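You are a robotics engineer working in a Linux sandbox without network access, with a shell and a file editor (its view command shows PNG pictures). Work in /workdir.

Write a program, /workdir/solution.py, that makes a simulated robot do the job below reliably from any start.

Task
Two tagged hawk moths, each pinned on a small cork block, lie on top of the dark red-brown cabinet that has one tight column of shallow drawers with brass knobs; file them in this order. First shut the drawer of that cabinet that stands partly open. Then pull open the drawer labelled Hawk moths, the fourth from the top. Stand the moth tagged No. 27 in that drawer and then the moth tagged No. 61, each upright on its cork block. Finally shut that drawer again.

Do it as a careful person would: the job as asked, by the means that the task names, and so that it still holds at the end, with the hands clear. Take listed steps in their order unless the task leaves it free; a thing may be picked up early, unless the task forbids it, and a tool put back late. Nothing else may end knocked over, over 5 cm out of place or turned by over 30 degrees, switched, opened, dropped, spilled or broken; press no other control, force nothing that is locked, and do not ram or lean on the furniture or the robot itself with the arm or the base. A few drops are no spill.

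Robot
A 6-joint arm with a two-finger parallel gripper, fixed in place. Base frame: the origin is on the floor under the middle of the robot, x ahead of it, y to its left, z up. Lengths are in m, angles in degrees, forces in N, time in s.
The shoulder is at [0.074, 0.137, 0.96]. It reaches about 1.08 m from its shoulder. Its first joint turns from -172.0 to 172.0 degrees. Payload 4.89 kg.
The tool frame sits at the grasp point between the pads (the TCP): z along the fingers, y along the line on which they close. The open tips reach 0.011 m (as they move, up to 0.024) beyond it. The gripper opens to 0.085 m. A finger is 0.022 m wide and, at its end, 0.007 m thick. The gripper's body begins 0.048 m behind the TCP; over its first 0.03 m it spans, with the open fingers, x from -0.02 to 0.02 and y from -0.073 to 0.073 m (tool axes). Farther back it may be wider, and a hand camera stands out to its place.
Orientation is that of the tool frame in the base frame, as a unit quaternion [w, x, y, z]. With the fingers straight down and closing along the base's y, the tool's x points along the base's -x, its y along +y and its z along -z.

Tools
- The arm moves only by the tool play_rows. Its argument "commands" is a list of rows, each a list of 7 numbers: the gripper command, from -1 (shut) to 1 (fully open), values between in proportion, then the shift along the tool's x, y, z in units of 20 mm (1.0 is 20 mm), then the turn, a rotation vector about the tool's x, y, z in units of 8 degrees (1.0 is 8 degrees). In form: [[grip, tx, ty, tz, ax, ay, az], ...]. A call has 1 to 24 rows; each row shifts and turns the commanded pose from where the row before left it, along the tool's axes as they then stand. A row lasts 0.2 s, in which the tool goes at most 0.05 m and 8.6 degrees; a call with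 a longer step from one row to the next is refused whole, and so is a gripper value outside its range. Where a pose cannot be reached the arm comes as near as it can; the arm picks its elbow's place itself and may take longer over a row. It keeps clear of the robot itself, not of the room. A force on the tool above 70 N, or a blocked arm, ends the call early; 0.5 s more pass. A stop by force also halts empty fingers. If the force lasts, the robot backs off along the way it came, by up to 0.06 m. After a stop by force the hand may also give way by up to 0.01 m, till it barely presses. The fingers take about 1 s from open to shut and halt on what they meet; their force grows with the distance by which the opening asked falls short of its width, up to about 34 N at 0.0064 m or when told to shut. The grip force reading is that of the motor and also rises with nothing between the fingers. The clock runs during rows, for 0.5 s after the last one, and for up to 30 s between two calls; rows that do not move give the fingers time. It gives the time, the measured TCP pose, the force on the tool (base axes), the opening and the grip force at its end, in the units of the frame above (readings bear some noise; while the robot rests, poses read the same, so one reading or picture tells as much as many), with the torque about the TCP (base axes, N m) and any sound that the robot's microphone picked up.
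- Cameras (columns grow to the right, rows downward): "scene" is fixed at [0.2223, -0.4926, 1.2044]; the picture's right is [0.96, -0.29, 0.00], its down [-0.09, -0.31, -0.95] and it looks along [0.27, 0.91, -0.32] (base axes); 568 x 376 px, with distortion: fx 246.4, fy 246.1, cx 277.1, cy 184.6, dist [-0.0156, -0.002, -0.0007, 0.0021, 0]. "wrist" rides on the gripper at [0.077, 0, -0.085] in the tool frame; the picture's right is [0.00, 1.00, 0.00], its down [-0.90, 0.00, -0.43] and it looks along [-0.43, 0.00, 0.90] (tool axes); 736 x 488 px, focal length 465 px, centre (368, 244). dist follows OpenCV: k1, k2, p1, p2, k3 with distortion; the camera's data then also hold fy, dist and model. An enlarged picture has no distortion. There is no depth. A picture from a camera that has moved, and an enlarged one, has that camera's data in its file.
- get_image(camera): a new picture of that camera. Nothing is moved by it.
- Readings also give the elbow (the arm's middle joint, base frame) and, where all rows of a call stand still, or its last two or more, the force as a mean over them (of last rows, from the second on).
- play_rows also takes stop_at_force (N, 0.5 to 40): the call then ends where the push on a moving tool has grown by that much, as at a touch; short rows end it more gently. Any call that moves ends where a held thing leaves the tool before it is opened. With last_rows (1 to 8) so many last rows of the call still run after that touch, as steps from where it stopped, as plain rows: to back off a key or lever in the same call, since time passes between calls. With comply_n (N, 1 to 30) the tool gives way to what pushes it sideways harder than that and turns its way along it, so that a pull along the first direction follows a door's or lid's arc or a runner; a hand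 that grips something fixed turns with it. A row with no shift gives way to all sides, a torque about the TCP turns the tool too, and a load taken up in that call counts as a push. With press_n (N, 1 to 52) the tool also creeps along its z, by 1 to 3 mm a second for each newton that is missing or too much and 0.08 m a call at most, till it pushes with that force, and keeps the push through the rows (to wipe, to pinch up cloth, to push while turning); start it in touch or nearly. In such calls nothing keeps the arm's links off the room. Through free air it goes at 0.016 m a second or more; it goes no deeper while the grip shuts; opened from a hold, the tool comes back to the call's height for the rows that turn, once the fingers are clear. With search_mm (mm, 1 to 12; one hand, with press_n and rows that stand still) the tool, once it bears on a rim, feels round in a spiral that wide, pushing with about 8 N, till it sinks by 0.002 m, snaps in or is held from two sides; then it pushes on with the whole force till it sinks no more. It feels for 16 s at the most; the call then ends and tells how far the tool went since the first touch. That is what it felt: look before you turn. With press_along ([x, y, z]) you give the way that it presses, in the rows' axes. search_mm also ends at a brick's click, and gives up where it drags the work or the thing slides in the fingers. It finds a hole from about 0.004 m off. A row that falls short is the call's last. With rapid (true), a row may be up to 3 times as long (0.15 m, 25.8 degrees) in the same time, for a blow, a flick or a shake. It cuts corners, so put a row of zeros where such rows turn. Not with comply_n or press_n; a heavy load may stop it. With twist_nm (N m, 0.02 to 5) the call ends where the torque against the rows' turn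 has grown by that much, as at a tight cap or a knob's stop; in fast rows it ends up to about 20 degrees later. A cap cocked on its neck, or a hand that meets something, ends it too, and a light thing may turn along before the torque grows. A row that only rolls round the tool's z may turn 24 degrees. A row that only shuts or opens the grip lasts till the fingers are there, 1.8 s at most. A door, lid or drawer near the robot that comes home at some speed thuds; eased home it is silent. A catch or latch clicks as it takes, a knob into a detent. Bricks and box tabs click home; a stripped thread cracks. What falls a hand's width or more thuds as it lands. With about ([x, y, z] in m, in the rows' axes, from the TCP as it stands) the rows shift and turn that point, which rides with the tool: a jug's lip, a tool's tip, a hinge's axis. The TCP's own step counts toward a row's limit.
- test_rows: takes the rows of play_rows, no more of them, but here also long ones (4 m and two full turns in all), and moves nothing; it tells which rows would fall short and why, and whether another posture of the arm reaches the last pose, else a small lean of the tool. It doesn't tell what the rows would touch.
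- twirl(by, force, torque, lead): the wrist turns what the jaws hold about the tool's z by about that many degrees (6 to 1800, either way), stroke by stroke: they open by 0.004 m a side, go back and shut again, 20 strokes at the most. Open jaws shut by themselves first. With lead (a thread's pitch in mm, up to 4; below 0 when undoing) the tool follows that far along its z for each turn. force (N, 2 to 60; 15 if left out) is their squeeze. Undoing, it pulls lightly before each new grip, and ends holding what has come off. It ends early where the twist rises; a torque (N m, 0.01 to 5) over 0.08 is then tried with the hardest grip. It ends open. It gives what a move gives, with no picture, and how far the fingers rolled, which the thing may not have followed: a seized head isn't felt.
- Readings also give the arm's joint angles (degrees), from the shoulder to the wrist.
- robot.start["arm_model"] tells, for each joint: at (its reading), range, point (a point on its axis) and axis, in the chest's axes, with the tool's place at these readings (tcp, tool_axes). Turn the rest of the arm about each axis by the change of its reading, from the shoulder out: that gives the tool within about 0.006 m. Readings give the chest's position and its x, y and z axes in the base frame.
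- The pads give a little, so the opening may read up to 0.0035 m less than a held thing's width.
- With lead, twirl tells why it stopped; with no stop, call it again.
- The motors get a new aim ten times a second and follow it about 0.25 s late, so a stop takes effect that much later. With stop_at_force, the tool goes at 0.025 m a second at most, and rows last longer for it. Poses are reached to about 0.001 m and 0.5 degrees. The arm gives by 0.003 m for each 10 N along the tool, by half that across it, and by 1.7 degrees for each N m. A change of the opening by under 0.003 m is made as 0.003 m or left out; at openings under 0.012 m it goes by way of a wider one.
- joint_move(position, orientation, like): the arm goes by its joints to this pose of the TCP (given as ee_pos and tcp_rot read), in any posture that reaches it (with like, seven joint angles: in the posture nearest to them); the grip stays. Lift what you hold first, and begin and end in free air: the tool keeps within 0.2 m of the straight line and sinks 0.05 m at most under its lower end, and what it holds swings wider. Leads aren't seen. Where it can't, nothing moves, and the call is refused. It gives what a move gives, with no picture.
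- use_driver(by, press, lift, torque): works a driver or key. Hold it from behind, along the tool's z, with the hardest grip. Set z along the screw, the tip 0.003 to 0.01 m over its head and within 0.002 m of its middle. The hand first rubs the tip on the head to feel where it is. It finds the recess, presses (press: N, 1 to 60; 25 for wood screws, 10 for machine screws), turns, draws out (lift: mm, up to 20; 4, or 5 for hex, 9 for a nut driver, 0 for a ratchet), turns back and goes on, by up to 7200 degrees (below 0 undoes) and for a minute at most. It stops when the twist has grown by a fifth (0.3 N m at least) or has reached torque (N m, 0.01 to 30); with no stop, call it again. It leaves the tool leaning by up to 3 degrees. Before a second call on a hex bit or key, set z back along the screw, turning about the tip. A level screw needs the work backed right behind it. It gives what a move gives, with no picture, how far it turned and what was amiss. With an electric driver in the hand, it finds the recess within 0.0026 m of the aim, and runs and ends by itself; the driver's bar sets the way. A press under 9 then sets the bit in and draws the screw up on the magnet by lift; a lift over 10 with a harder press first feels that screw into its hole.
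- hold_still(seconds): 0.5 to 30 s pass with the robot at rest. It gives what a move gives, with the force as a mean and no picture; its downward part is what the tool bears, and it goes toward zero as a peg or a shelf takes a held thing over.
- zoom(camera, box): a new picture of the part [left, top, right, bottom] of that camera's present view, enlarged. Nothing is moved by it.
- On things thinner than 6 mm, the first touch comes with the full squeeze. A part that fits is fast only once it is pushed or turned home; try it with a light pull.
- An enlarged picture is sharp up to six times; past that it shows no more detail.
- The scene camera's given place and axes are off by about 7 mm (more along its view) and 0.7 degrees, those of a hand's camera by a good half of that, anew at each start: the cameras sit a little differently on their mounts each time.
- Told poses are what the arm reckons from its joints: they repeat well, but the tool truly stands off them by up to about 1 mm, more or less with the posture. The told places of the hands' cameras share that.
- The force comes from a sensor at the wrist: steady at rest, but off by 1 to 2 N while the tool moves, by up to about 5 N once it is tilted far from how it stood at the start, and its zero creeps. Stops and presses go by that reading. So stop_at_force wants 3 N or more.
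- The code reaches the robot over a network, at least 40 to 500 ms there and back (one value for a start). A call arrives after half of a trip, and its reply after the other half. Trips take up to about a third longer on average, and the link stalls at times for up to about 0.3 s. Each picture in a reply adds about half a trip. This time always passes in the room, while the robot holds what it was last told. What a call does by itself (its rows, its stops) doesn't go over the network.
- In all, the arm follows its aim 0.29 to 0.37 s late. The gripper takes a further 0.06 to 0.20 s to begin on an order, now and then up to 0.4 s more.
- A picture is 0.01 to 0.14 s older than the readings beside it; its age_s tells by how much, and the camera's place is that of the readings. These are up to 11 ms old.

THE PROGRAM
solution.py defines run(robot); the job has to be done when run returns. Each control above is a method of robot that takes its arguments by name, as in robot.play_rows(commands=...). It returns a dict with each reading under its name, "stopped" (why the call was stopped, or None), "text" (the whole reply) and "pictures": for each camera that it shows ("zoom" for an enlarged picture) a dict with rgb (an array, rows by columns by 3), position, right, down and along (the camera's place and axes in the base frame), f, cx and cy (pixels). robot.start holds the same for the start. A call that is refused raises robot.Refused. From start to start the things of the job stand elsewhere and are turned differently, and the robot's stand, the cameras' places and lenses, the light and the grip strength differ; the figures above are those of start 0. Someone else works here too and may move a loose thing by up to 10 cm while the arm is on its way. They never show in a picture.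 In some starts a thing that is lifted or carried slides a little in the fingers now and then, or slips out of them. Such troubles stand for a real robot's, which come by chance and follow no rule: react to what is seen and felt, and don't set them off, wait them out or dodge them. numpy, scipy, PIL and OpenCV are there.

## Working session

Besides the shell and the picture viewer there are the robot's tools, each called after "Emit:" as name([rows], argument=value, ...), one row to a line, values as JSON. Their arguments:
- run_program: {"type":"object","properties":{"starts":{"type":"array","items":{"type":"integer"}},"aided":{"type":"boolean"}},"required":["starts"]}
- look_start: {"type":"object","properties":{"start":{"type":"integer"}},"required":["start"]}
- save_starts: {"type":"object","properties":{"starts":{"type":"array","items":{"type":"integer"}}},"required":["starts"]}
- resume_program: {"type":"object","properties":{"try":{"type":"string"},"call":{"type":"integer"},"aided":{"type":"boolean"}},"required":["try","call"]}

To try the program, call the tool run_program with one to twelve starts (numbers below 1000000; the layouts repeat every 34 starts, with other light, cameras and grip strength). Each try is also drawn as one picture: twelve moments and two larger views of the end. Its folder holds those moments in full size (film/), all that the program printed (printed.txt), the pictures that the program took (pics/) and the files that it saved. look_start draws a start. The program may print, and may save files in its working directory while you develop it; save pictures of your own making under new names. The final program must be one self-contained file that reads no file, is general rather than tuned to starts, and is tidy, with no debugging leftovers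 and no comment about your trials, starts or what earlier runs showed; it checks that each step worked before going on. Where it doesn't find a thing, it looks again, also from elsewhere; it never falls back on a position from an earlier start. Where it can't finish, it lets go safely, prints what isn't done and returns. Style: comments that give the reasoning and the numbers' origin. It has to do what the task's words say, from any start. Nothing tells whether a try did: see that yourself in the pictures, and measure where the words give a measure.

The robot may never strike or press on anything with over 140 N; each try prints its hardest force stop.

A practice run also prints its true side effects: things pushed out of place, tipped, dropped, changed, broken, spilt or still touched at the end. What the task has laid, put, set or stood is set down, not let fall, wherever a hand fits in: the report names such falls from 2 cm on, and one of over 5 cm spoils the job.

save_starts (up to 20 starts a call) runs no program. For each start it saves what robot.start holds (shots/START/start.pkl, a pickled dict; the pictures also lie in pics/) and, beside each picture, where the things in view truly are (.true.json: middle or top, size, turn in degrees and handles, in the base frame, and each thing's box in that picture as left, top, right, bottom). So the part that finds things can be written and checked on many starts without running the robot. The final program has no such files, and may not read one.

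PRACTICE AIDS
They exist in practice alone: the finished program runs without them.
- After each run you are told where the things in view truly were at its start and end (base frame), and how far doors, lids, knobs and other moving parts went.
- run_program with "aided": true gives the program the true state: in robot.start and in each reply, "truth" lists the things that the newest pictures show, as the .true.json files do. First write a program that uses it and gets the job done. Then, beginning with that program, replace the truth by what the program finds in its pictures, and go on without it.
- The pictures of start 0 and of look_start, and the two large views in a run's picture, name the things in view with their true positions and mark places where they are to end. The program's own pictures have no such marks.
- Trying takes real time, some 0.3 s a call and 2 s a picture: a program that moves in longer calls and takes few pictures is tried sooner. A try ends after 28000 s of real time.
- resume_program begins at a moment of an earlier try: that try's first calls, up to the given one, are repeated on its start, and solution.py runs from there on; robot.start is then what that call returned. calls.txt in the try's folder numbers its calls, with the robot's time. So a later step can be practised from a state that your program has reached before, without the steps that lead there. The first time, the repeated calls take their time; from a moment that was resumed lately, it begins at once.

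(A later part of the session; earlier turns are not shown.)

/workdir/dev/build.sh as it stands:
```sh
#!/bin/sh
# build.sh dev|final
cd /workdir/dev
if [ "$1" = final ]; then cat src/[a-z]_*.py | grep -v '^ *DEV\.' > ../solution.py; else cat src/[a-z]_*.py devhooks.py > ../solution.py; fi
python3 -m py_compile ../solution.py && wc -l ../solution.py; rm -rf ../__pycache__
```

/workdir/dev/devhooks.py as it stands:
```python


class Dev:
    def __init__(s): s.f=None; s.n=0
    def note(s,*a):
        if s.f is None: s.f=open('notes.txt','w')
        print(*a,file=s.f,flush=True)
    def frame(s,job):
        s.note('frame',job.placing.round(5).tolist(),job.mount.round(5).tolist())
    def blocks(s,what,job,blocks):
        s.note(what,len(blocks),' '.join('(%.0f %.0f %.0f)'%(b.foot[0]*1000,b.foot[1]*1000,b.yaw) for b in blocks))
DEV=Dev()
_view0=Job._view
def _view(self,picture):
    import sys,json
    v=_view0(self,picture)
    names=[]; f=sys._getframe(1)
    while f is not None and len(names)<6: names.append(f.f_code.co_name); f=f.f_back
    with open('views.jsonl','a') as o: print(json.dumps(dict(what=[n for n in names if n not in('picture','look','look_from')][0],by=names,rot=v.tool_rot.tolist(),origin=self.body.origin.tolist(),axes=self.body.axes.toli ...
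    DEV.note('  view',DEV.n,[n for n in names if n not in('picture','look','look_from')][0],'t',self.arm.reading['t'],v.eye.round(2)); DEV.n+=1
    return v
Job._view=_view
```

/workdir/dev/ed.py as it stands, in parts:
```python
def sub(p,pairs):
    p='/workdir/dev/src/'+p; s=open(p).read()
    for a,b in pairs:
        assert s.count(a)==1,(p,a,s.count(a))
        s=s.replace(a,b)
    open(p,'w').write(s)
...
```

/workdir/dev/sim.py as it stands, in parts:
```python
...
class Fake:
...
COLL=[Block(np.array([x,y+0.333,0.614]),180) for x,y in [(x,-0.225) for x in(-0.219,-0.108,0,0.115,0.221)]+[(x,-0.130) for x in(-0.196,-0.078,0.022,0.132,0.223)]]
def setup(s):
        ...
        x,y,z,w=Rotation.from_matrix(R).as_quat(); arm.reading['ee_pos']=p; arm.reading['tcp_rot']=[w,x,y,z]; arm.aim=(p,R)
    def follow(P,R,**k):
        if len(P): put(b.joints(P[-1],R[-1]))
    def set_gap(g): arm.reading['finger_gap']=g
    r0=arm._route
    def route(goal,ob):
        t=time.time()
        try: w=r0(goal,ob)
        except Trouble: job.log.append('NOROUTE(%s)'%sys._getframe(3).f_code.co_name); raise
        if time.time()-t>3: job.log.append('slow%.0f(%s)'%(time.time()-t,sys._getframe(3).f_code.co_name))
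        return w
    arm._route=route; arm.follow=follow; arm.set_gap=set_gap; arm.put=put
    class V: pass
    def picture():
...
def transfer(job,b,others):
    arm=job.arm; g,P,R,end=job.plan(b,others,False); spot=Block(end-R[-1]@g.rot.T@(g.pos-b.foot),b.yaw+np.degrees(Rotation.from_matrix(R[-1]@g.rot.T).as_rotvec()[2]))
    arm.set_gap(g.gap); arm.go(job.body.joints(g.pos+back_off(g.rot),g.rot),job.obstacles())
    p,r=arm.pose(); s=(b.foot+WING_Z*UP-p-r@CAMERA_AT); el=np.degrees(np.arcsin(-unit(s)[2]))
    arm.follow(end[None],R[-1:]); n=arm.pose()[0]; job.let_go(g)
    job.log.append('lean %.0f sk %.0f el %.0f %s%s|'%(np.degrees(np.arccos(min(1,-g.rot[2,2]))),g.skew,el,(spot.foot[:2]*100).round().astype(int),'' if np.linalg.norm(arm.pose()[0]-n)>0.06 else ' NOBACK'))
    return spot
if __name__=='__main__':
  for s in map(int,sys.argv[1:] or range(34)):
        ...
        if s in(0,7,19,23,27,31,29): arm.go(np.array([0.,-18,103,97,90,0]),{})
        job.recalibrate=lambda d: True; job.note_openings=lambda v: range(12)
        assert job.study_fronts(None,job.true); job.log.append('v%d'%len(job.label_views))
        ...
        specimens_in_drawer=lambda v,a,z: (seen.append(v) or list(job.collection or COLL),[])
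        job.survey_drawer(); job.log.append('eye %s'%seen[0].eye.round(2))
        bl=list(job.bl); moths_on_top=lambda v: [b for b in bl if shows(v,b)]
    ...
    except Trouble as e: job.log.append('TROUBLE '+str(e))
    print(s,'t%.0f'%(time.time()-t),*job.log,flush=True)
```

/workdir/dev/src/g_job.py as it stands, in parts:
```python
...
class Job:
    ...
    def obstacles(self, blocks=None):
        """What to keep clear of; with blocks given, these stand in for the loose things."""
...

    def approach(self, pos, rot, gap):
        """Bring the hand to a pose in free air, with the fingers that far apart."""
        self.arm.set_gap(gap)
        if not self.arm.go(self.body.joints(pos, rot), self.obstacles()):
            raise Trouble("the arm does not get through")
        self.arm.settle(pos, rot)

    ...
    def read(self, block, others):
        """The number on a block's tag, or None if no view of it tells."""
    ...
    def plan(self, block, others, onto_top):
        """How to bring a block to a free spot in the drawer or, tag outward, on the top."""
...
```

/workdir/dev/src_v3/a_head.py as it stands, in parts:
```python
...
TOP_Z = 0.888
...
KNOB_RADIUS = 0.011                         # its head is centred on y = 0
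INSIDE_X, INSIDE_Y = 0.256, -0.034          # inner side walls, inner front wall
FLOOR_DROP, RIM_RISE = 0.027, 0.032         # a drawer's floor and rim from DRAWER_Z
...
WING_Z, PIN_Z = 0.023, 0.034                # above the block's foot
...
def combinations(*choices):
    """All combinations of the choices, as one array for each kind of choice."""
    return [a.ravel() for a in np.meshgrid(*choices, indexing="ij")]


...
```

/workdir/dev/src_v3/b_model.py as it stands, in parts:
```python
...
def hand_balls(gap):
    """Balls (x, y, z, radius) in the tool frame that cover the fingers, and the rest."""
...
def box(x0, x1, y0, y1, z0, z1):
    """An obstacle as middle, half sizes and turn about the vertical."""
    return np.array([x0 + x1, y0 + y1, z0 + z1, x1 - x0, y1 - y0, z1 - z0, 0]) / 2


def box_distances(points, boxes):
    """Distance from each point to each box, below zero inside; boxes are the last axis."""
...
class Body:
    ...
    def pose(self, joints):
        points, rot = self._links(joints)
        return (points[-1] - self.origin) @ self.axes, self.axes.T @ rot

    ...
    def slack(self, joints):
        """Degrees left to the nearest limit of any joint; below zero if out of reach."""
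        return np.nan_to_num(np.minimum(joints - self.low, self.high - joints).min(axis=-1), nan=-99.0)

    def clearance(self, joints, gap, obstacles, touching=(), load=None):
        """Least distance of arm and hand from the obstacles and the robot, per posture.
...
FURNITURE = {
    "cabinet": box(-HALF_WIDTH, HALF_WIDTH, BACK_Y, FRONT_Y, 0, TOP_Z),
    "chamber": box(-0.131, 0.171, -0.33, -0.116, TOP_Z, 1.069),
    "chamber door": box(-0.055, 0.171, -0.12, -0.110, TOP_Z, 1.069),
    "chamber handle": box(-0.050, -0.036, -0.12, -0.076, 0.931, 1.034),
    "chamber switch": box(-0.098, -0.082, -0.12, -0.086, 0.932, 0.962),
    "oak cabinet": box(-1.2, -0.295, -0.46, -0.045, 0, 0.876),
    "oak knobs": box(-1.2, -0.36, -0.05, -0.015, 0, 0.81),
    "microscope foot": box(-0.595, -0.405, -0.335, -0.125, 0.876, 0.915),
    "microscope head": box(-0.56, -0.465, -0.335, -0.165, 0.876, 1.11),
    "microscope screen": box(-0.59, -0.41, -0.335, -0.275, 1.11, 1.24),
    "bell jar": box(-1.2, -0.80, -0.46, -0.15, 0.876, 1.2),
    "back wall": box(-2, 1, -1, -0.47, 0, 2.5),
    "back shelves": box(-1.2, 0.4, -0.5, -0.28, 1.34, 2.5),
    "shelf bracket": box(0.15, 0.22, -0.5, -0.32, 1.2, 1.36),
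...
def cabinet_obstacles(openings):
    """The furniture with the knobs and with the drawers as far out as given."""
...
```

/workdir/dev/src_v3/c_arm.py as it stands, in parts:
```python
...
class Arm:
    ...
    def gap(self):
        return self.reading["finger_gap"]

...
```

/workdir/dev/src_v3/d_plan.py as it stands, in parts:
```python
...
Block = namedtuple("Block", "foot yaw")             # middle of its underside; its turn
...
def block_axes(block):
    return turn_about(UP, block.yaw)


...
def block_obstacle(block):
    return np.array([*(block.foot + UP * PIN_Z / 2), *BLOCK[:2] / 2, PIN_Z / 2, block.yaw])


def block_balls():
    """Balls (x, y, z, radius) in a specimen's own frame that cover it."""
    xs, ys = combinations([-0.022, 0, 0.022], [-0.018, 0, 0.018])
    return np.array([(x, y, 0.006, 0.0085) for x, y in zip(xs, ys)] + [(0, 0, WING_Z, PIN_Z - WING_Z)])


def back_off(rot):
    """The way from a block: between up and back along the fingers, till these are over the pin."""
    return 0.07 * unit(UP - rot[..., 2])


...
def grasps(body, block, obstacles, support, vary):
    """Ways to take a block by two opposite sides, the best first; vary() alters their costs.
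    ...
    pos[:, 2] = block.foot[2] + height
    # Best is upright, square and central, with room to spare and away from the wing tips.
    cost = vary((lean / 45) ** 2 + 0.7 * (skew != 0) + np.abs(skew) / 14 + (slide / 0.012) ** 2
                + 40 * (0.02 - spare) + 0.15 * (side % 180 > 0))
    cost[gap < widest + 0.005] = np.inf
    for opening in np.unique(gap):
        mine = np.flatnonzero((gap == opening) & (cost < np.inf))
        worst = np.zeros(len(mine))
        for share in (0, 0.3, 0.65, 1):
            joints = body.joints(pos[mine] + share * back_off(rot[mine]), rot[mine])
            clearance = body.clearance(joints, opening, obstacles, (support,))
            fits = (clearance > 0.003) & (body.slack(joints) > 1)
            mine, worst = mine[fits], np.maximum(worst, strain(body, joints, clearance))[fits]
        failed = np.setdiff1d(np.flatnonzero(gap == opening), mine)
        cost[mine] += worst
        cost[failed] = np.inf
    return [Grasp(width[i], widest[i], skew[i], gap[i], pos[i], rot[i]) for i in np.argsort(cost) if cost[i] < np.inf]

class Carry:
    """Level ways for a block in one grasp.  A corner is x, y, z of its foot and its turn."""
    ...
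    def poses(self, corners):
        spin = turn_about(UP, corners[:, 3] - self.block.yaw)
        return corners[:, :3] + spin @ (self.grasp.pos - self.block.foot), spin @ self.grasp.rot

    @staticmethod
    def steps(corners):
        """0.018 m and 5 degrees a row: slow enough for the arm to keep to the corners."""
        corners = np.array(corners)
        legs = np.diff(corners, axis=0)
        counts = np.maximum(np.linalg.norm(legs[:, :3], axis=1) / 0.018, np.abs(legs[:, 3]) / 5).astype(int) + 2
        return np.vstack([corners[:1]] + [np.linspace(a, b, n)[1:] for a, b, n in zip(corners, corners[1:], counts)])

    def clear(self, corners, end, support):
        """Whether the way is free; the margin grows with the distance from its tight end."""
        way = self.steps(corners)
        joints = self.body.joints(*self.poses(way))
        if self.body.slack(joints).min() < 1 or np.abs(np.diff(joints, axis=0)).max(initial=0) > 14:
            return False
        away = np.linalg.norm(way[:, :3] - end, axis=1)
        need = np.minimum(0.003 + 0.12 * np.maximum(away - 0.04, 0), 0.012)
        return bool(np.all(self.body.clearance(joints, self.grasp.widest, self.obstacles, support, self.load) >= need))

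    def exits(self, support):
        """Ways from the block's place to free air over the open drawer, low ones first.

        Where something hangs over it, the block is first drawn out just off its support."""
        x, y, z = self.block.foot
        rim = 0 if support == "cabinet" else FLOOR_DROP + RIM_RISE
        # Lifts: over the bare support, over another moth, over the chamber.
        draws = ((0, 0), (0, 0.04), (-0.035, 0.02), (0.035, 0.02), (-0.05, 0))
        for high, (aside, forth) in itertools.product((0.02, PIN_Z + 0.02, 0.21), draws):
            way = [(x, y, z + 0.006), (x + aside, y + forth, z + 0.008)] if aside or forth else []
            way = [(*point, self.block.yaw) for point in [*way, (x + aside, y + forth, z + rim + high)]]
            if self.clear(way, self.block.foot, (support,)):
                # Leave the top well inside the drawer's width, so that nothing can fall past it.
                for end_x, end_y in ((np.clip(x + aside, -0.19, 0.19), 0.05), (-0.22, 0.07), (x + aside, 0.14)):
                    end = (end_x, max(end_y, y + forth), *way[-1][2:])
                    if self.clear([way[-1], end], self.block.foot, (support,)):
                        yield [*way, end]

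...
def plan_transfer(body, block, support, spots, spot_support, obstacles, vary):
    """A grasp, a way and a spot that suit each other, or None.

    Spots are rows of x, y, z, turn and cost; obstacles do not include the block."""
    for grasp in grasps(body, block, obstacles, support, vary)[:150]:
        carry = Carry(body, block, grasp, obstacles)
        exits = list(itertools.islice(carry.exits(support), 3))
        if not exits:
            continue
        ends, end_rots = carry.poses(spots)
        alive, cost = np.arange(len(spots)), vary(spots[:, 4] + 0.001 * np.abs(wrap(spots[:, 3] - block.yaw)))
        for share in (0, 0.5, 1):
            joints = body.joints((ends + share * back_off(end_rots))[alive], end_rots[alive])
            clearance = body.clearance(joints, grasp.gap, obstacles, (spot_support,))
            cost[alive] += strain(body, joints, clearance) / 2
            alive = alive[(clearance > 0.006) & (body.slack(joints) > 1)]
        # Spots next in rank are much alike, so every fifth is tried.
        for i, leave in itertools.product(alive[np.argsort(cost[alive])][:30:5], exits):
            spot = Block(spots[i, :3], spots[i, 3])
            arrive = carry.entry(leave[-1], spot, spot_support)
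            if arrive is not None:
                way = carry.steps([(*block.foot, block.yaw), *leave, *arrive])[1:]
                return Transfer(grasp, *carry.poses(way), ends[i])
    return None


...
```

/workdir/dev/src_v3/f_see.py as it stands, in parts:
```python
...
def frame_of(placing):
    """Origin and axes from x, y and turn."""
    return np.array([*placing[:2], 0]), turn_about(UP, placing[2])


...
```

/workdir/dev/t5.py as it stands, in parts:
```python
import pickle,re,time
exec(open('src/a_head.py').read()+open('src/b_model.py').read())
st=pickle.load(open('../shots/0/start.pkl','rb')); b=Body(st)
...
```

View /workdir/dev/t.png

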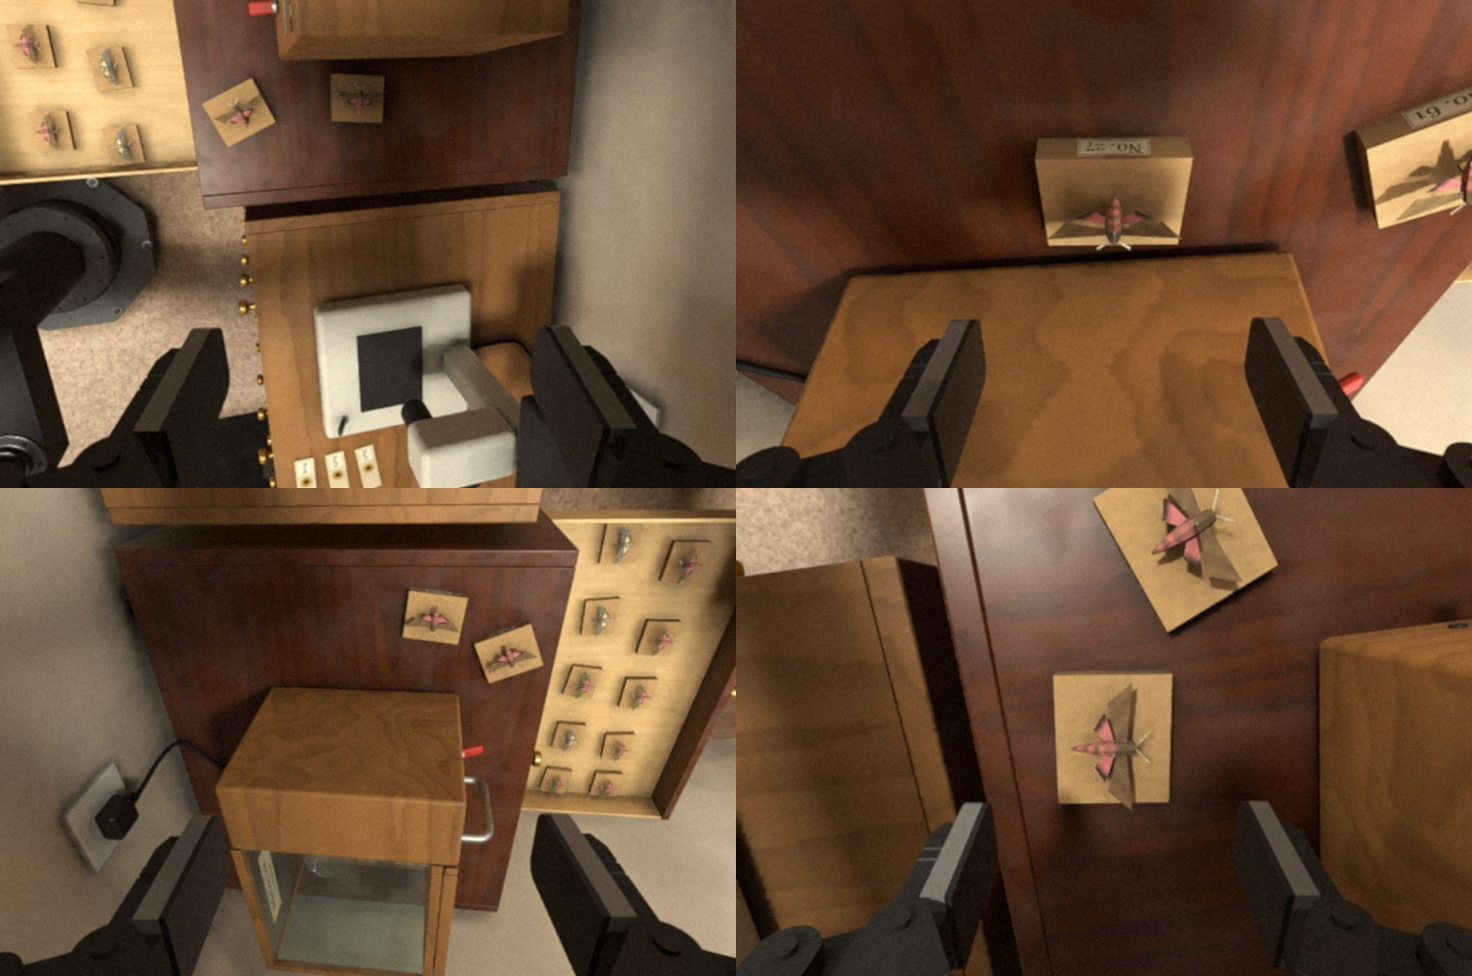

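```bash
cd /workdir/dev; cat > audit.py <<'EOF'
"""Plan transfers for many block poses and check the whole path finely, with a lagging arm, against true sizes."""
import sys,time
from sim import *
TRUE={'switch':box(-0.098,-0.082,-0.12,-0.086,0.932,0.962),'handle':box(-0.050,-0.036,-0.12,-0.076,0.931,1.034),
      'chamber':box(-0.131,0.171,-0.33,-0.116,TOP_Z,1.069),'door':box(-0.055,0.171,-0.12,-0.110,TOP_Z,1.069)}
for n in('microscope foot','microscope head','microscope screen','oak cabinet','back wall','back shelves','side wall'): TRUE[n]=FURNITURE[n]
for i in range(3): TRUE['knob%d'%i]=cabinet_obstacles(np.zeros(12))['knob',i]
gx,gy,gz=combinations(np.linspace(-.028,.028,15),np.linspace(-.024,.024,13),[0,0.012])
edge=(abs(gx)>.0279)|(abs(gy)>.0239)
SURF=np.vstack([np.column_stack([gx,gy,gz])[edge],[(x,0.005,WING_Z) for x in np.linspace(-.026,.026,9)],[(0,-.017,WING_Z),(0,0,PIN_Z)]])
def fine(P,R,n=6,lag=True):
    from scipy.spatial.transform import Slerp
    t=np.linspace(0,len(P)-1,(len(P)-1)*n+1)
    p=np.column_stack([np.interp(t,np.arange(len(P)),P[:,i]) for i in range(3)]); r=Slerp(np.arange(len(P)),Rotation.from_matrix(R))(t).as_matrix()
    if lag:
        k=2*n; pad=lambda a: np.concatenate([np.repeat(a[:1],k,0),a,np.repeat(a[-1:],k,0)])
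        sm=lambda a: np.mean([pad(a)[i:i+len(a)+k] for i in range(k+1)],axis=0)
        p=sm(p); r=Rotation.from_matrix(sm(r)).as_matrix()
    return p,r
def worst(p,r,balls,things):
    d=box_distances(p[:,None]+balls[:,:3]@np.swapaxes(r,1,2),list(things.values()))-balls[:,3:]
    m=d.min(axis=(0,1)); return float(m.min()),list(things)[m.argmin()]
def check(job,b,others):
    g,P,R,end=job.plan(b,others,False)
    things=dict(TRUE); things.update({'other%d'%i:block_obstacle(o) for i,o in enumerate(others+job.collection)})
    ap=worst(*fine(np.array([g.pos+back_off(g.rot),g.pos]),np.array([g.rot,g.rot]),30,False),np.vstack(hand_balls(g.gap)),things)
    p,r=fine(np.vstack([g.pos,P,end]),np.concatenate([g.rot[None],R,R[-1:]]))
    ca=worst(p,r,np.vstack(hand_balls(g.widest)),things)
    load=np.column_stack([(b.foot+SURF@block_axes(b).T-g.pos)@g.rot,np.zeros(len(SURF))])
    lo=worst(p,r,load,things)
    feet=P-(R@g.rot.T)@(g.pos-b.foot)
    return g,ap,ca,lo,feet[:,2].max()-TOP_Z
def valid(b,others):
    pts=b.foot+SURF@block_axes(b).T
    return (box_distances(pts,[TRUE['chamber'],TRUE['door']]+[block_obstacle(o) for o in others]).min()>0.008 and pts[:,0].min()>-0.29 and pts[:,1].max()<-0.008 and pts[:,1].min()>-0.45)
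if __name__=='__main__':
    mode,lo,hi=sys.argv[1],int(sys.argv[2]),int(sys.argv[3]); n=0; bad=0; fail=0; tmax=0; low=[]
    for s in range(lo,hi):
        job=setup(s%34); job.body.origin,job.body.axes=frame_of(job.true); job.openings[3]=0.333; job.collection=list(COLL)
        rng=np.random.default_rng(s)
        for k in(0,1):
            b=job.bl[k]; others=[job.bl[1-k]]
            while True:
                if mode=='true': c=Block(b.foot+[*rng.normal(0,0.0007,2),0],b.yaw+rng.normal(0,1))
                elif mode=='moved': a=rng.uniform(0,6.3); c=Block(b.foot+rng.uniform(0.03,0.1)*np.array([np.cos(a),np.sin(a),0]),b.yaw+rng.uniform(-20,20))
                else: c=Block(np.array([rng.uniform(-0.13,0.0),rng.uniform(-0.08,-0.044),TOP_Z]),rng.uniform(-180,180)); others=[]
                if mode=='true' or valid(c,others): break
            t=time.time(); n+=1
            try: g,ap,ca,ld,high=check(job,c,others)
            except Trouble: fail+=1; print(s,k,'NO PLAN',(c.foot[:2]*1000).round(),round(c.yaw),'t%.0f'%(time.time()-t),flush=True); continue
            tmax=max(tmax,time.time()-t); m=min(ap,ca,ld); low.append(m[0])
            if m[0]<0.002 or high>0.1 or abs(g.skew)>0 or time.time()-t>12:
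                bad+=m[0]<0.002; print(s,k,(c.foot[:2]*1000).round(),round(c.yaw),'lean %.0f sk %.0f high %.2f t%.0f'%(np.degrees(np.arccos(min(1,-g.rot[2,2]))),g.skew,high,time.time()-t),*['%s %.1f %s'%(w,1000*x[0],x[1]) for w,x in zip(('approach','carry','load'),(ap,ca,ld)) if x[0]<0.004],flush=True)
    print(mode,'n',n,'tight',bad,'noplan',fail,'tmax %.0f'%tmax,'lowest',(np.sort(low)[:8]*1000).round(1))
EOF
export OMP_NUM_THREADS=1; (timeout 560 python3 audit.py true 0 34 > o1.txt 2>&1 &  timeout 560 python3 audit.py front 0 34 > o2.txt 2>&1; wait); cat o1.txt o2.txt
```

```text
2 0 [  1. -67.] 160 lean 45 sk 7 high 0.02 t1
4 1 [-77. -67.] 125 lean 25 sk 0 high 0.21 t2 carry -8.1 switch load -5.0 switch
5 0 [-36. -60.] -119 lean 40 sk 7 high 0.02 t1 load 0.8 handle
9 0 [-21. -65.] -65 lean 25 sk 0 high 0.21 t2 approach 3.6 handle carry -6.1 handle load -2.8 handle
22 0 [-181. -265.] 64 lean 45 sk -21 high 0.05 t1
24 1 [-77. -59.] -45 lean 25 sk 0 high 0.21 t2 approach 1.2 switch carry -4.9 switch load -0.9 switch
30 0 [ 26. -66.] 168 lean 45 sk 21 high 0.02 t1
true n 68 tight 4 noplan 0 tmax 4 lowest [-8.1 -6.1 -4.9  0.8  3.3  3.5  4.   4.2]
1 1 [-22. -65.] 18 lean 35 sk 0 high 0.21 t2 carry -4.8 handle load -6.9 handle
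2 0 [-96. -69.] 113 lean 20 sk 0 high 0.02 t2 load 1.9 switch
6 1 [-20. -64.] 46 lean 30 sk -21 high 0.02 t1
14 0 [-22. -67.] 73 lean 35 sk 0 high 0.02 t3 load 1.6 handle
16 0 [-56. -64.] -146 lean 35 sk 0 high 0.21 t2 approach 2.9 handle carry -11.1 handle load -6.9 handle
21 0 [-28. -58.] 76 lean 35 sk 0 high 0.02 t2 load 1.6 handle
23 0 [-40. -57.] -134 lean 35 sk -7 high 0.02 t1 approach 2.5 switch
front n 68 tight 5 noplan 0 tmax 3 lowest [-11.1  -6.9   1.6   1.6   1.9   2.5   2.6   2.7]
```

```bash
cd /workdir/dev; python3 - <<'EOF'
from ed import sub
sub("b_model.py", [
('''    "chamber switch": box(-0.098, -0.082, -0.12, -0.086, 0.932, 0.962),
''','''    "chamber switch": box(-0.101, -0.079, -0.12, -0.083, 0.928, 0.962),     # 0.003 m extra: a touch may flip it
''')])
sub("d_plan.py", [
('''    """Balls (x, y, z, radius) in a specimen's own frame that cover it."""
    xs, ys = combinations([-0.022, 0, 0.022], [-0.018, 0, 0.018])
    return np.array([(x, y, 0.006, 0.0085) for x, y in zip(xs, ys)] + [(0, 0, WING_Z, PIN_Z - WING_Z)])
''','''    """Balls (x, y, z, radius) in a specimen's own frame that cover the block's rim and the moth."""
    xs, ys = combinations(np.linspace(-0.022, 0.022, 5), np.linspace(-0.018, 0.018, 4))
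    rim = [(x, y, 0.006, 0.0085) for x, y in zip(xs, ys) if abs(x) > 0.02 or abs(y) > 0.01]
    wings = [(x, 0.004, WING_Z, 0.007) for x in (-0.019, 0.019)]
    return np.array(rim + wings + [(0, 0, WING_Z, PIN_Z - WING_Z)])
'''),
('''    def steps(corners):
        """0.018 m and 5 degrees a row: slow enough for the arm to keep to the corners."""
        corners = np.array(corners)
        legs = np.diff(corners, axis=0)
        counts = np.maximum(np.linalg.norm(legs[:, :3], axis=1) / 0.018, np.abs(legs[:, 3]) / 5).astype(int) + 2
''','''    def steps(corners, stride=0.018):
        """0.018 m and 5 degrees a row: slow enough for the arm to keep to the corners."""
        corners = np.array(corners)
        legs = np.diff(corners, axis=0)
        counts = np.maximum(np.linalg.norm(legs[:, :3], axis=1) / stride, np.abs(legs[:, 3]) / 5).astype(int) + 2
'''),
('''        way = self.steps(corners)
        joints = self.body.joints(*self.poses(way))
''','''        way = self.steps(corners, 0.009)        # a finger tip's width apart, so that no corner is missed
        joints = self.body.joints(*self.poses(way))
'''),
('''    def exits(self, support):
        """Ways from the block's place to free air over the open drawer, low ones first.
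''','''    def exits(self, support, lifts):
        """Ways from the block's place, by one of the lifts, to free air over the open drawer.
'''),
('''        # Lifts: over the bare support, over another moth, over the chamber.
        draws = ((0, 0), (0, 0.04), (-0.035, 0.02), (0.035, 0.02), (-0.05, 0))
        for high, (aside, forth) in itertools.product((0.02, PIN_Z + 0.02, 0.21), draws):
            way = [(x, y, z + 0.006), (x + aside, y + forth, z + 0.008)] if aside or forth else []
            way = [(*point, self.block.yaw) for point in [*way, (x + aside, y + forth, z + rim + high)]]
            if self.clear(way, self.block.foot, (support,)):
''','''        draws = ((0, 0), (0, 0.04), (-0.035, 0.02), (0.035, 0.02), (-0.05, 0))
        for high, (aside, forth) in itertools.product(lifts, draws):
            way = [(x, y, z + 0.006), (x + aside, y + forth, z + 0.008)] if aside or forth else []
            way = [(*point, self.block.yaw) for point in [*way, (x + aside, y + forth, z + rim + high)]]
            if self.clear([(x, y, z, self.block.yaw), *way], self.block.foot, (support,)):
'''),
('''    for grasp in grasps(body, block, obstacles, support, vary)[:150]:
        carry = Carry(body, block, grasp, obstacles)
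        exits = list(itertools.islice(carry.exits(support), 3))
''','''    # Lift it over the bare support or another moth; over the chamber only if no grasp allows less.
    for lifts, grasp in itertools.product(((0.02, PIN_Z + 0.02), (0.21,)),
                                          grasps(body, block, obstacles, support, vary)[:150]):
        carry = Carry(body, block, grasp, obstacles)
        exits = list(itertools.islice(carry.exits(support, lifts), 3))
'''),
('''        for share in (0, 0.3, 0.65, 1):
''','''        for share in (0, 0.15, 0.3, 0.5, 0.75, 1):
'''),
])
EOF
export OMP_NUM_THREADS=1; (timeout 570 python3 audit.py true 0 34 > o1.txt 2>&1 &  timeout 570 python3 audit.py front 0 34 > o2.txt 2>&1; wait); cat o1.txt o2.txt
```

```text
2 0 [  1. -67.] 160 lean 45 sk 7 high 0.02 t1
5 0 [-36. -60.] -119 lean 40 sk 7 high 0.02 t1
22 0 [-181. -265.] 64 lean 45 sk -21 high 0.05 t2
26 0 NO PLAN [-104.  -76.] 8 t11
30 0 [ 26. -66.] 168 lean 45 sk 21 high 0.02 t2
31 0 [-52. -66.] 130 lean 35 sk 21 high 0.02 t2
true n 68 tight 0 noplan 1 tmax 6 lowest [3.3 3.5 4.2 4.4 4.8 5.8 6.  6. ]
6 1 [-20. -64.] 46 lean 40 sk -14 high 0.02 t1
23 0 [-40. -57.] -134 lean 45 sk 28 high 0.02 t2
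29 1 NO PLAN [-96. -75.] -173 t8
front n 68 tight 0 noplan 1 tmax 5 lowest [2.5 3.3 4.6 4.7 5.  5.7 5.9 6.3]
```

```bash
cd /workdir/dev; cat > t41.py <<'EOF'
from audit import *
for s,(x,y,yaw) in((26,(-104,-76,8)),(26,(-102,-73,7)),(29,(-96,-75,-173))):
    job=setup(s); b=job.body; b.origin,b.axes=frame_of(job.true); job.openings[3]=0.333; job.collection=list(COLL)
    blk=Block(np.array([x/1000,y/1000,TOP_Z]),yaw); ob=job.obstacles(job.collection)
    gs=grasps(b,blk,ob,'cabinet',lambda c:c); print(s,len(gs),'grasps')
    for g in gs[:3]:
        c=Carry(b,blk,g,ob); way=c.steps([(*blk.foot,yaw),(*blk.foot[:2],TOP_Z+0.006,yaw),(blk.foot[0],blk.foot[1]+0.04,TOP_Z+0.008,yaw)],0.009)
        p,r=c.poses(way); th={k:v for k,v in ob.items() if k!='cabinet'}
        print('  lean %.0f sk %.0f gap %.3f'%(np.degrees(np.arccos(min(1,-g.rot[2,2]))),g.skew,g.gap),'hand',worst(p,r,np.vstack(hand_balls(g.widest)),th),'load',worst(p,r,c.load,th),'exits',len(list(c.exits('cabinet',(0.02,)))))
EOF
OMP_NUM_THREADS=1 python3 t41.py
```

```text
26 835 grasps
  lean 15 sk 0 gap 0.075 hand (0.003976997196674346, 'chamber') load (0.0023790848776698084, 'chamber switch') exits 0
  lean 20 sk 0 gap 0.075 hand (0.008262481808662415, 'chamber handle') load (0.0023790848776698084, 'chamber switch') exits 0
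  lean 25 sk 0 gap 0.075 hand (0.009064935445785523, 'chamber switch') load (0.0023790848776698084, 'chamber switch') exits 0
26 891 grasps
  lean 15 sk 0 gap 0.075 hand (0.006503490999341012, 'chamber handle') load (0.0038996599018573733, 'chamber switch') exits 9
  lean 20 sk 0 gap 0.075 hand (0.009579783573746682, 'chamber handle') load (0.0038996599018573733, 'chamber switch') exits 9
  lean 20 sk 0 gap 0.075 hand (0.017377309799194336, 'chamber handle') load (0.0038996599018573733, 'chamber switch') exits 12
29 770 grasps
  lean 20 sk 0 gap 0.075 hand (0.012004234194755554, 'chamber handle') load (0.002601464219391343, 'chamber switch') exits 0
  lean 15 sk 0 gap 0.075 hand (0.01148212730884552, 'chamber handle') load (0.002601464219391343, 'chamber switch') exits 0
  lean 25 sk 0 gap 0.075 hand (0.01269069716334343, 'chamber handle') load (0.002601464219391343, 'chamber switch') exits 0
```

```bash
cd /workdir/dev; python3 - <<'EOF'
from ed import sub
sub("b_model.py", [('-0.083, 0.928, 0.962),     # 0.003 m extra: a touch may flip it','-0.083, 0.929, 0.962),     # 0.003 m extra: a touch may flip it')])
sub("d_plan.py", [
('''    wings = [(x, 0.004, WING_Z, 0.007) for x in (-0.019, 0.019)]
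    return np.array(rim + wings + [(0, 0, WING_Z, PIN_Z - WING_Z)])
''','''    moth = [(x, y, WING_Z, 0.006) for x, y in ((-0.02, 0.004), (0, 0.003), (0.02, 0.004), (0, -0.011))]
    return np.array(rim + moth + [(0, 0, PIN_Z - 0.002, 0.001)])
'''),
('''that cover the block's rim and the moth."""''','''that cover the block's rim, the moth and its pin."""'''),
('''        need = np.minimum(0.003 + 0.12 * np.maximum(away - 0.04, 0), 0.012)
        return bool(np.all(self.body.clearance(joints, self.grasp.widest, self.obstacles, support, self.load) >= need))
''','''        clearance = self.body.clearance(joints, self.grasp.widest, self.obstacles, support, self.load)
        # A block that stands nearer to something than 0.003 m may leave, if it comes no nearer.
        least = min(0.003, clearance[0] - 0.0005) if away[0] == 0 else 0.003
        return bool(np.all(clearance >= np.minimum(least + 0.12 * np.maximum(away - 0.04, 0), 0.012)))
'''),
('''[(x, y, z + 0.006), (x + aside, y + forth, z + 0.008)] if aside or forth else []''',
 '''[(x, y, z + 0.004), (x + aside, y + forth, z + 0.004)] if aside or forth else []'''),
])
EOF
export OMP_NUM_THREADS=1; python3 t41.py; (timeout 540 python3 audit.py true 0 102 > o1.txt 2>&1 &  timeout 540 python3 audit.py front 0 102 > o2.txt 2>&1; wait); cat o1.txt o2.txt
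```

```text
26 835 grasps
  lean 15 sk 0 gap 0.075 hand (0.003976997196674346, 'chamber') load (0.00608961196243763, 'chamber switch') exits 9
  lean 20 sk 0 gap 0.075 hand (0.008262481808662415, 'chamber handle') load (0.00608961196243763, 'chamber switch') exits 9
  lean 25 sk 0 gap 0.075 hand (0.009357737675309181, 'chamber switch') load (0.00608961196243763, 'chamber switch') exits 12
26 891 grasps
  lean 15 sk 0 gap 0.075 hand (0.006503490999341012, 'chamber handle') load (0.00600002059340477, 'chamber switch') exits 9
  lean 20 sk 0 gap 0.075 hand (0.009579783573746682, 'chamber handle') load (0.00600002059340477, 'chamber switch') exits 9
  lean 20 sk 0 gap 0.075 hand (0.017377309799194336, 'chamber handle') load (0.00600002059340477, 'chamber switch') exits 12
29 770 grasps
  lean 20 sk 0 gap 0.075 hand (0.012004234194755554, 'chamber handle') load (0.007008636422455311, 'chamber switch') exits 12
  lean 15 sk 0 gap 0.075 hand (0.01148212730884552, 'chamber handle') load (0.007008636422455311, 'chamber switch') exits 9
  lean 25 sk 0 gap 0.075 hand (0.01269069716334343, 'chamber handle') load (0.007008636422455311, 'chamber switch') exits 12
2 0 [  1. -67.] 160 lean 45 sk 7 high 0.02 t2
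5 0 [-36. -60.] -119 lean 40 sk 7 high 0.02 t2
22 0 [-181. -265.] 64 lean 45 sk -21 high 0.05 t2
30 0 [ 26. -66.] 168 lean 45 sk 21 high 0.02 t2
31 0 [-52. -66.] 130 lean 35 sk 21 high 0.02 t2
36 0 [  0. -67.] 160 lean 45 sk 7 high 0.02 t2
39 0 [-35. -59.] -119 lean 40 sk 7 high 0.02 t2
56 0 [-181. -264.] 67 lean 45 sk -21 high 0.05 t2
64 0 [ 25. -67.] 168 lean 45 sk 21 high 0.02 t2
65 0 [-52. -66.] 130 lean 35 sk 21 high 0.02 t2
70 0 [  1. -68.] 161 lean 40 sk 7 high 0.02 t3
73 0 [-36. -58.] -119 lean 40 sk 7 high 0.02 t3
6 1 [-20. -64.] 46 lean 40 sk -21 high 0.02 t1
23 0 [-40. -57.] -134 lean 45 sk 28 high 0.02 t2
26 0 [-66. -72.] -156 lean 25 sk -7 high 0.02 t3
39 0 [-65. -61.] -131 lean 30 sk 21 high 0.02 t2
40 0 [-35. -55.] 159 lean 40 sk 14 high 0.02 t2
56 1 [-51. -67.] 32 lean 30 sk -14 high 0.02 t2
69 0 [-55. -61.] 131 lean 40 sk 21 high 0.02 t2
74 0 [-14. -61.] 64 lean 45 sk 21 high 0.02 t1
```

```bash
cd /workdir/dev; cat > audit2.py <<'EOF'
"""Fine check of all routes in a planning-only job."""
import sys,re
src=open('sim.py').read()
src=src.replace("""    def follow(P,R,**k):
""","""    def follow(P,R,**k):
        if len(P) and sys._getframe(1).f_code.co_name=='go' and b.origin.any():
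            from audit import fine,TRUE
            p0,r0=arm.pose(); p,r=fine(np.vstack([p0,P]),np.concatenate([r0[None],R]),10,False)
            th=dict(cabinet_obstacles(job.openings)); th['chamber switch']=TRUE['switch']; del th['loose things']
            th.update({('blk',i):block_obstacle(x) for i,x in enumerate(getattr(job,'present',job.bl))})
            q=b.joints(p,r); ok=b.slack(q)>=0; c=b.clearance(q[ok],arm.gap(),th); i=c.argmin()
            job.low=min(getattr(job,'low',1),c[i])
            if c[i]<0.004:
                who=min(th,key=lambda n: b.clearance(q[ok][i],arm.gap(),{n:th[n]})[0])
                job.log.append('TIGHT %.1f %s at %d/%d %s'%(c[i]*1000,who,i,len(c),sys._getframe(3).f_code.co_name))
""").replace("job.log.append('lean","0 and job.log.append('lean").replace("job.log.append('eye %s'%seen[0].eye.round(2))","0").replace("print(s,'t%.0f'%(time.time()-t),","print(s,'t%.0f low %.1f'%(time.time()-t,job.low*1000),")
src=src.replace("job.recalibrate=lambda d: True; job.note_openings=lambda v: range(12)","job.recalibrate=lambda d: True; job.note_openings=lambda v: (job.openings.__setitem__(2,0.12) if len(v)>1 else 0, range(12))[1]")
exec(compile(src,'sim2','exec'))
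EOF
export OMP_NUM_THREADS=1; (python3 audit2.py > o1.txt 2>&1 &  python3 audit.py moved 0 102 > o2.txt 2>&1; wait); cat o1.txt o2.txt
```

```text
Still running in the background as job /tmp/bash_jobs.1000/df72f1143311 (pid 7280).
```

```bash
cd /workdir/dev; cut -c1-200 o1.txt; cat o2.txt
```

```text
0 t27 low 15.0 v4 tags [1, 1]
1 t12 low 19.2 v4 tags [1, 1]
2 t10 low 22.4 v4 tags [1, 1]
3 t21 low 11.5 v4 tags [1, 1]
4 t14 low 18.4 v4 tags [1, 1]
5 t17 low 22.8 v4 tags [1, 1]
6 t15 low 20.5 v4 tags [1, 1]
7 t24 low 15.8 v4 tags [1, 1]
8 t17 low 6.4 v4 tags [1, 1]
9 t18 low 11.9 v4 tags [1, 1]
10 t18 low 20.6 v4 tags [1, 1]
11 t18 low 16.5 v4 tags [1, 1]
12 t21 low 20.2 v4 tags [1, 1]
13 t17 low 11.2 v4 tags [1, 1]
14 t17 low 10.8 v4 tags [1, 1]
15 t13 low 14.8 v4 tags [0, 1]
16 t29 low 11.2 v4 tags [1, 1]
17 t27 low 16.2 v4 tags [1, 1]
18 t12 low 21.1 v4 tags [1, 1]
19 t17 low 13.9 v4 tags [1, 1]
20 t17 low 19.6 v4 tags [1, 1]
21 t17 low 13.9 v4 tags [1, 1]
22 t18 low 24.3 v4 tags [0, 1]
23 t19 low 15.0 v4 tags [1, 1]
24 t11 low 14.5 v4 tags [0, 1]
25 t23 low 23.9 v4 tags [1, 1]
26 t18 low 9.3 v4 tags [0, 1]
27 t12 low 21.4 v4 tags [1, 0]
28 t17 low 13.7 v4 tags [1, 1]
29 t15 low 17.4 v4 tags [1, 1]
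30 t17 low 21.9 v4 tags [1, 1]
31 t13 low 21.2 v4 tags [1, 0]
32 t23 low 20.7 v4 tags [1, 1]
33 t23 low 15.0 v4 tags [1, 1]
5 0 [ 41. -58.] -130 lean 30 sk -14 high 0.02 t2 approach 3.3 handle
14 1 NO PLAN [-144. -392.] 112 t1
15 0 [-237. -283.] 29 lean 45 sk -7 high 0.02 t4
22 1 [-181. -173.] 98 lean 15 sk -7 high 0.02 t2
23 1 [-188. -165.] -175 lean 30 sk -14 high 0.05 t2
28 1 [-189. -332.] -18 lean 15 sk -14 high 0.02 t2
36 0 [-36. -48.] 143 lean 35 sk 14 high 0.02 t3
40 1 [-242. -246.] -24 lean 45 sk -14 high 0.02 t2
42 1 [-193. -402.] -39 lean 15 sk 28 high 0.05 t2
49 0 NO PLAN [-209. -328.] 31 t1
56 0 [-184. -295.] 84 lean 40 sk 35 high 0.05 t1
61 0 [-251. -312.] -127 lean 45 sk -28 high 0.02 t3
64 0 [ 83. -54.] 171 lean 45 sk -21 high 0.02 t2 carry 3.3 other2
74 1 [-173. -204.] 9 lean 45 sk -28 high 0.05 t2
86 1 [ 30. -65.] 66 lean 45 sk 21 high 0.02 t2
88 1 [-209. -392.] -141 lean 30 sk -21 high 0.05 t1
89 1 [-185. -344.] -2 lean 0 sk -7 high 0.02 t2
92 1 [-48. -52.] -40 lean 40 sk 14 high 0.02 t2
95 0 NO PLAN [-205. -315.] -156 t1
98 0 [ 91. -53.] 169 lean 45 sk -21 high 0.02 t2 carry 3.3 other2
moved n 204 tight 0 noplan 3 tmax 8 lowest [2.6 3.1 3.3 3.3 3.3 3.4 3.4 3.4]
```

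```bash
cd /workdir; sh dev/build.sh final; md5sum solution.py; grep -c "DEV" solution.py; awk 'length>120' solution.py; cp solution.py dev/final_v5.py; diff dev/final_v4.py solution.py
```

```text
1499 ../solution.py
7570227972a2c9c478080d575722b890  solution.py
0
264c264
<     "chamber switch": box(-0.098, -0.082, -0.12, -0.086, 0.932, 0.962),
---
>     "chamber switch": box(-0.101, -0.079, -0.12, -0.083, 0.929, 0.962),     # 0.003 m extra: a touch may flip it
476,478c476,480
<     """Balls (x, y, z, radius) in a specimen's own frame that cover it."""
<     xs, ys = combinations([-0.022, 0, 0.022], [-0.018, 0, 0.018])
<     return np.array([(x, y, 0.006, 0.0085) for x, y in zip(xs, ys)] + [(0, 0, WING_Z, PIN_Z - WING_Z)])
---
>     """Balls (x, y, z, radius) in a specimen's own frame that cover the block's rim, the moth and its pin."""
>     xs, ys = combinations(np.linspace(-0.022, 0.022, 5), np.linspace(-0.018, 0.018, 4))
>     rim = [(x, y, 0.006, 0.0085) for x, y in zip(xs, ys) if abs(x) > 0.02 or abs(y) > 0.01]
>     moth = [(x, y, WING_Z, 0.006) for x, y in ((-0.02, 0.004), (0, 0.003), (0.02, 0.004), (0, -0.011))]
>     return np.array(rim + moth + [(0, 0, PIN_Z - 0.002, 0.001)])
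616c618
<         for share in (0, 0.3, 0.65, 1):
---
>         for share in (0, 0.15, 0.3, 0.5, 0.75, 1):
642c644
<     def steps(corners):
---
>     def steps(corners, stride=0.018):
646c648
<         counts = np.maximum(np.linalg.norm(legs[:, :3], axis=1) / 0.018, np.abs(legs[:, 3]) / 5).astype(int) + 2
---
>         counts = np.maximum(np.linalg.norm(legs[:, :3], axis=1) / stride, np.abs(legs[:, 3]) / 5).astype(int) + 2
651c653
<         way = self.steps(corners)
---
>         way = self.steps(corners, 0.009)        # a finger tip's width apart, so that no corner is missed
656,657c658,661
<         need = np.minimum(0.003 + 0.12 * np.maximum(away - 0.04, 0), 0.012)
<         return bool(np.all(self.body.clearance(joints, self.grasp.widest, self.obstacles, support, self.load) >= need))
---
>         clearance = self.body.clearance(joints, self.grasp.widest, self.obstacles, support, self.load)
>         # A block that stands nearer to something than 0.003 m may leave, if it comes no nearer.
>         least = min(0.003, clearance[0] - 0.0005) if away[0] == 0 else 0.003
>         return bool(np.all(clearance >= np.minimum(least + 0.12 * np.maximum(away - 0.04, 0), 0.012)))
659,660c663,664
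<     def exits(self, support):
<         """Ways from the block's place to free air over the open drawer, low ones first.
---
>     def exits(self, support, lifts):
>         """Ways from the block's place, by one of the lifts, to free air over the open drawer.
665d668
<         # Lifts: over the bare support, over another moth, over the chamber.
667,668c670,671
<         for high, (aside, forth) in itertools.product((0.02, PIN_Z + 0.02, 0.21), draws):
<             way = [(x, y, z + 0.006), (x + aside, y + forth, z + 0.008)] if aside or forth else []
---
>         for high, (aside, forth) in itertools.product(lifts, draws):
>             way = [(x, y, z + 0.004), (x + aside, y + forth, z + 0.004)] if aside or forth else []
670c673
<             if self.clear(way, self.block.foot, (support,)):
---
>             if self.clear([(x, y, z, self.block.yaw), *way], self.block.foot, (support,)):
696c699,701
<     for grasp in grasps(body, block, obstacles, support, vary)[:150]:
---
>     # Lift it over the bare support or another moth; over the chamber only if no grasp allows less.
>     for lifts, grasp in itertools.product(((0.02, PIN_Z + 0.02), (0.21,)),
>                                           grasps(body, block, obstacles, support, vary)[:150]):
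698c703
<         exits = list(itertools.islice(carry.exits(support), 3))
---
>         exits = list(itertools.islice(carry.exits(support, lifts), 3))
```

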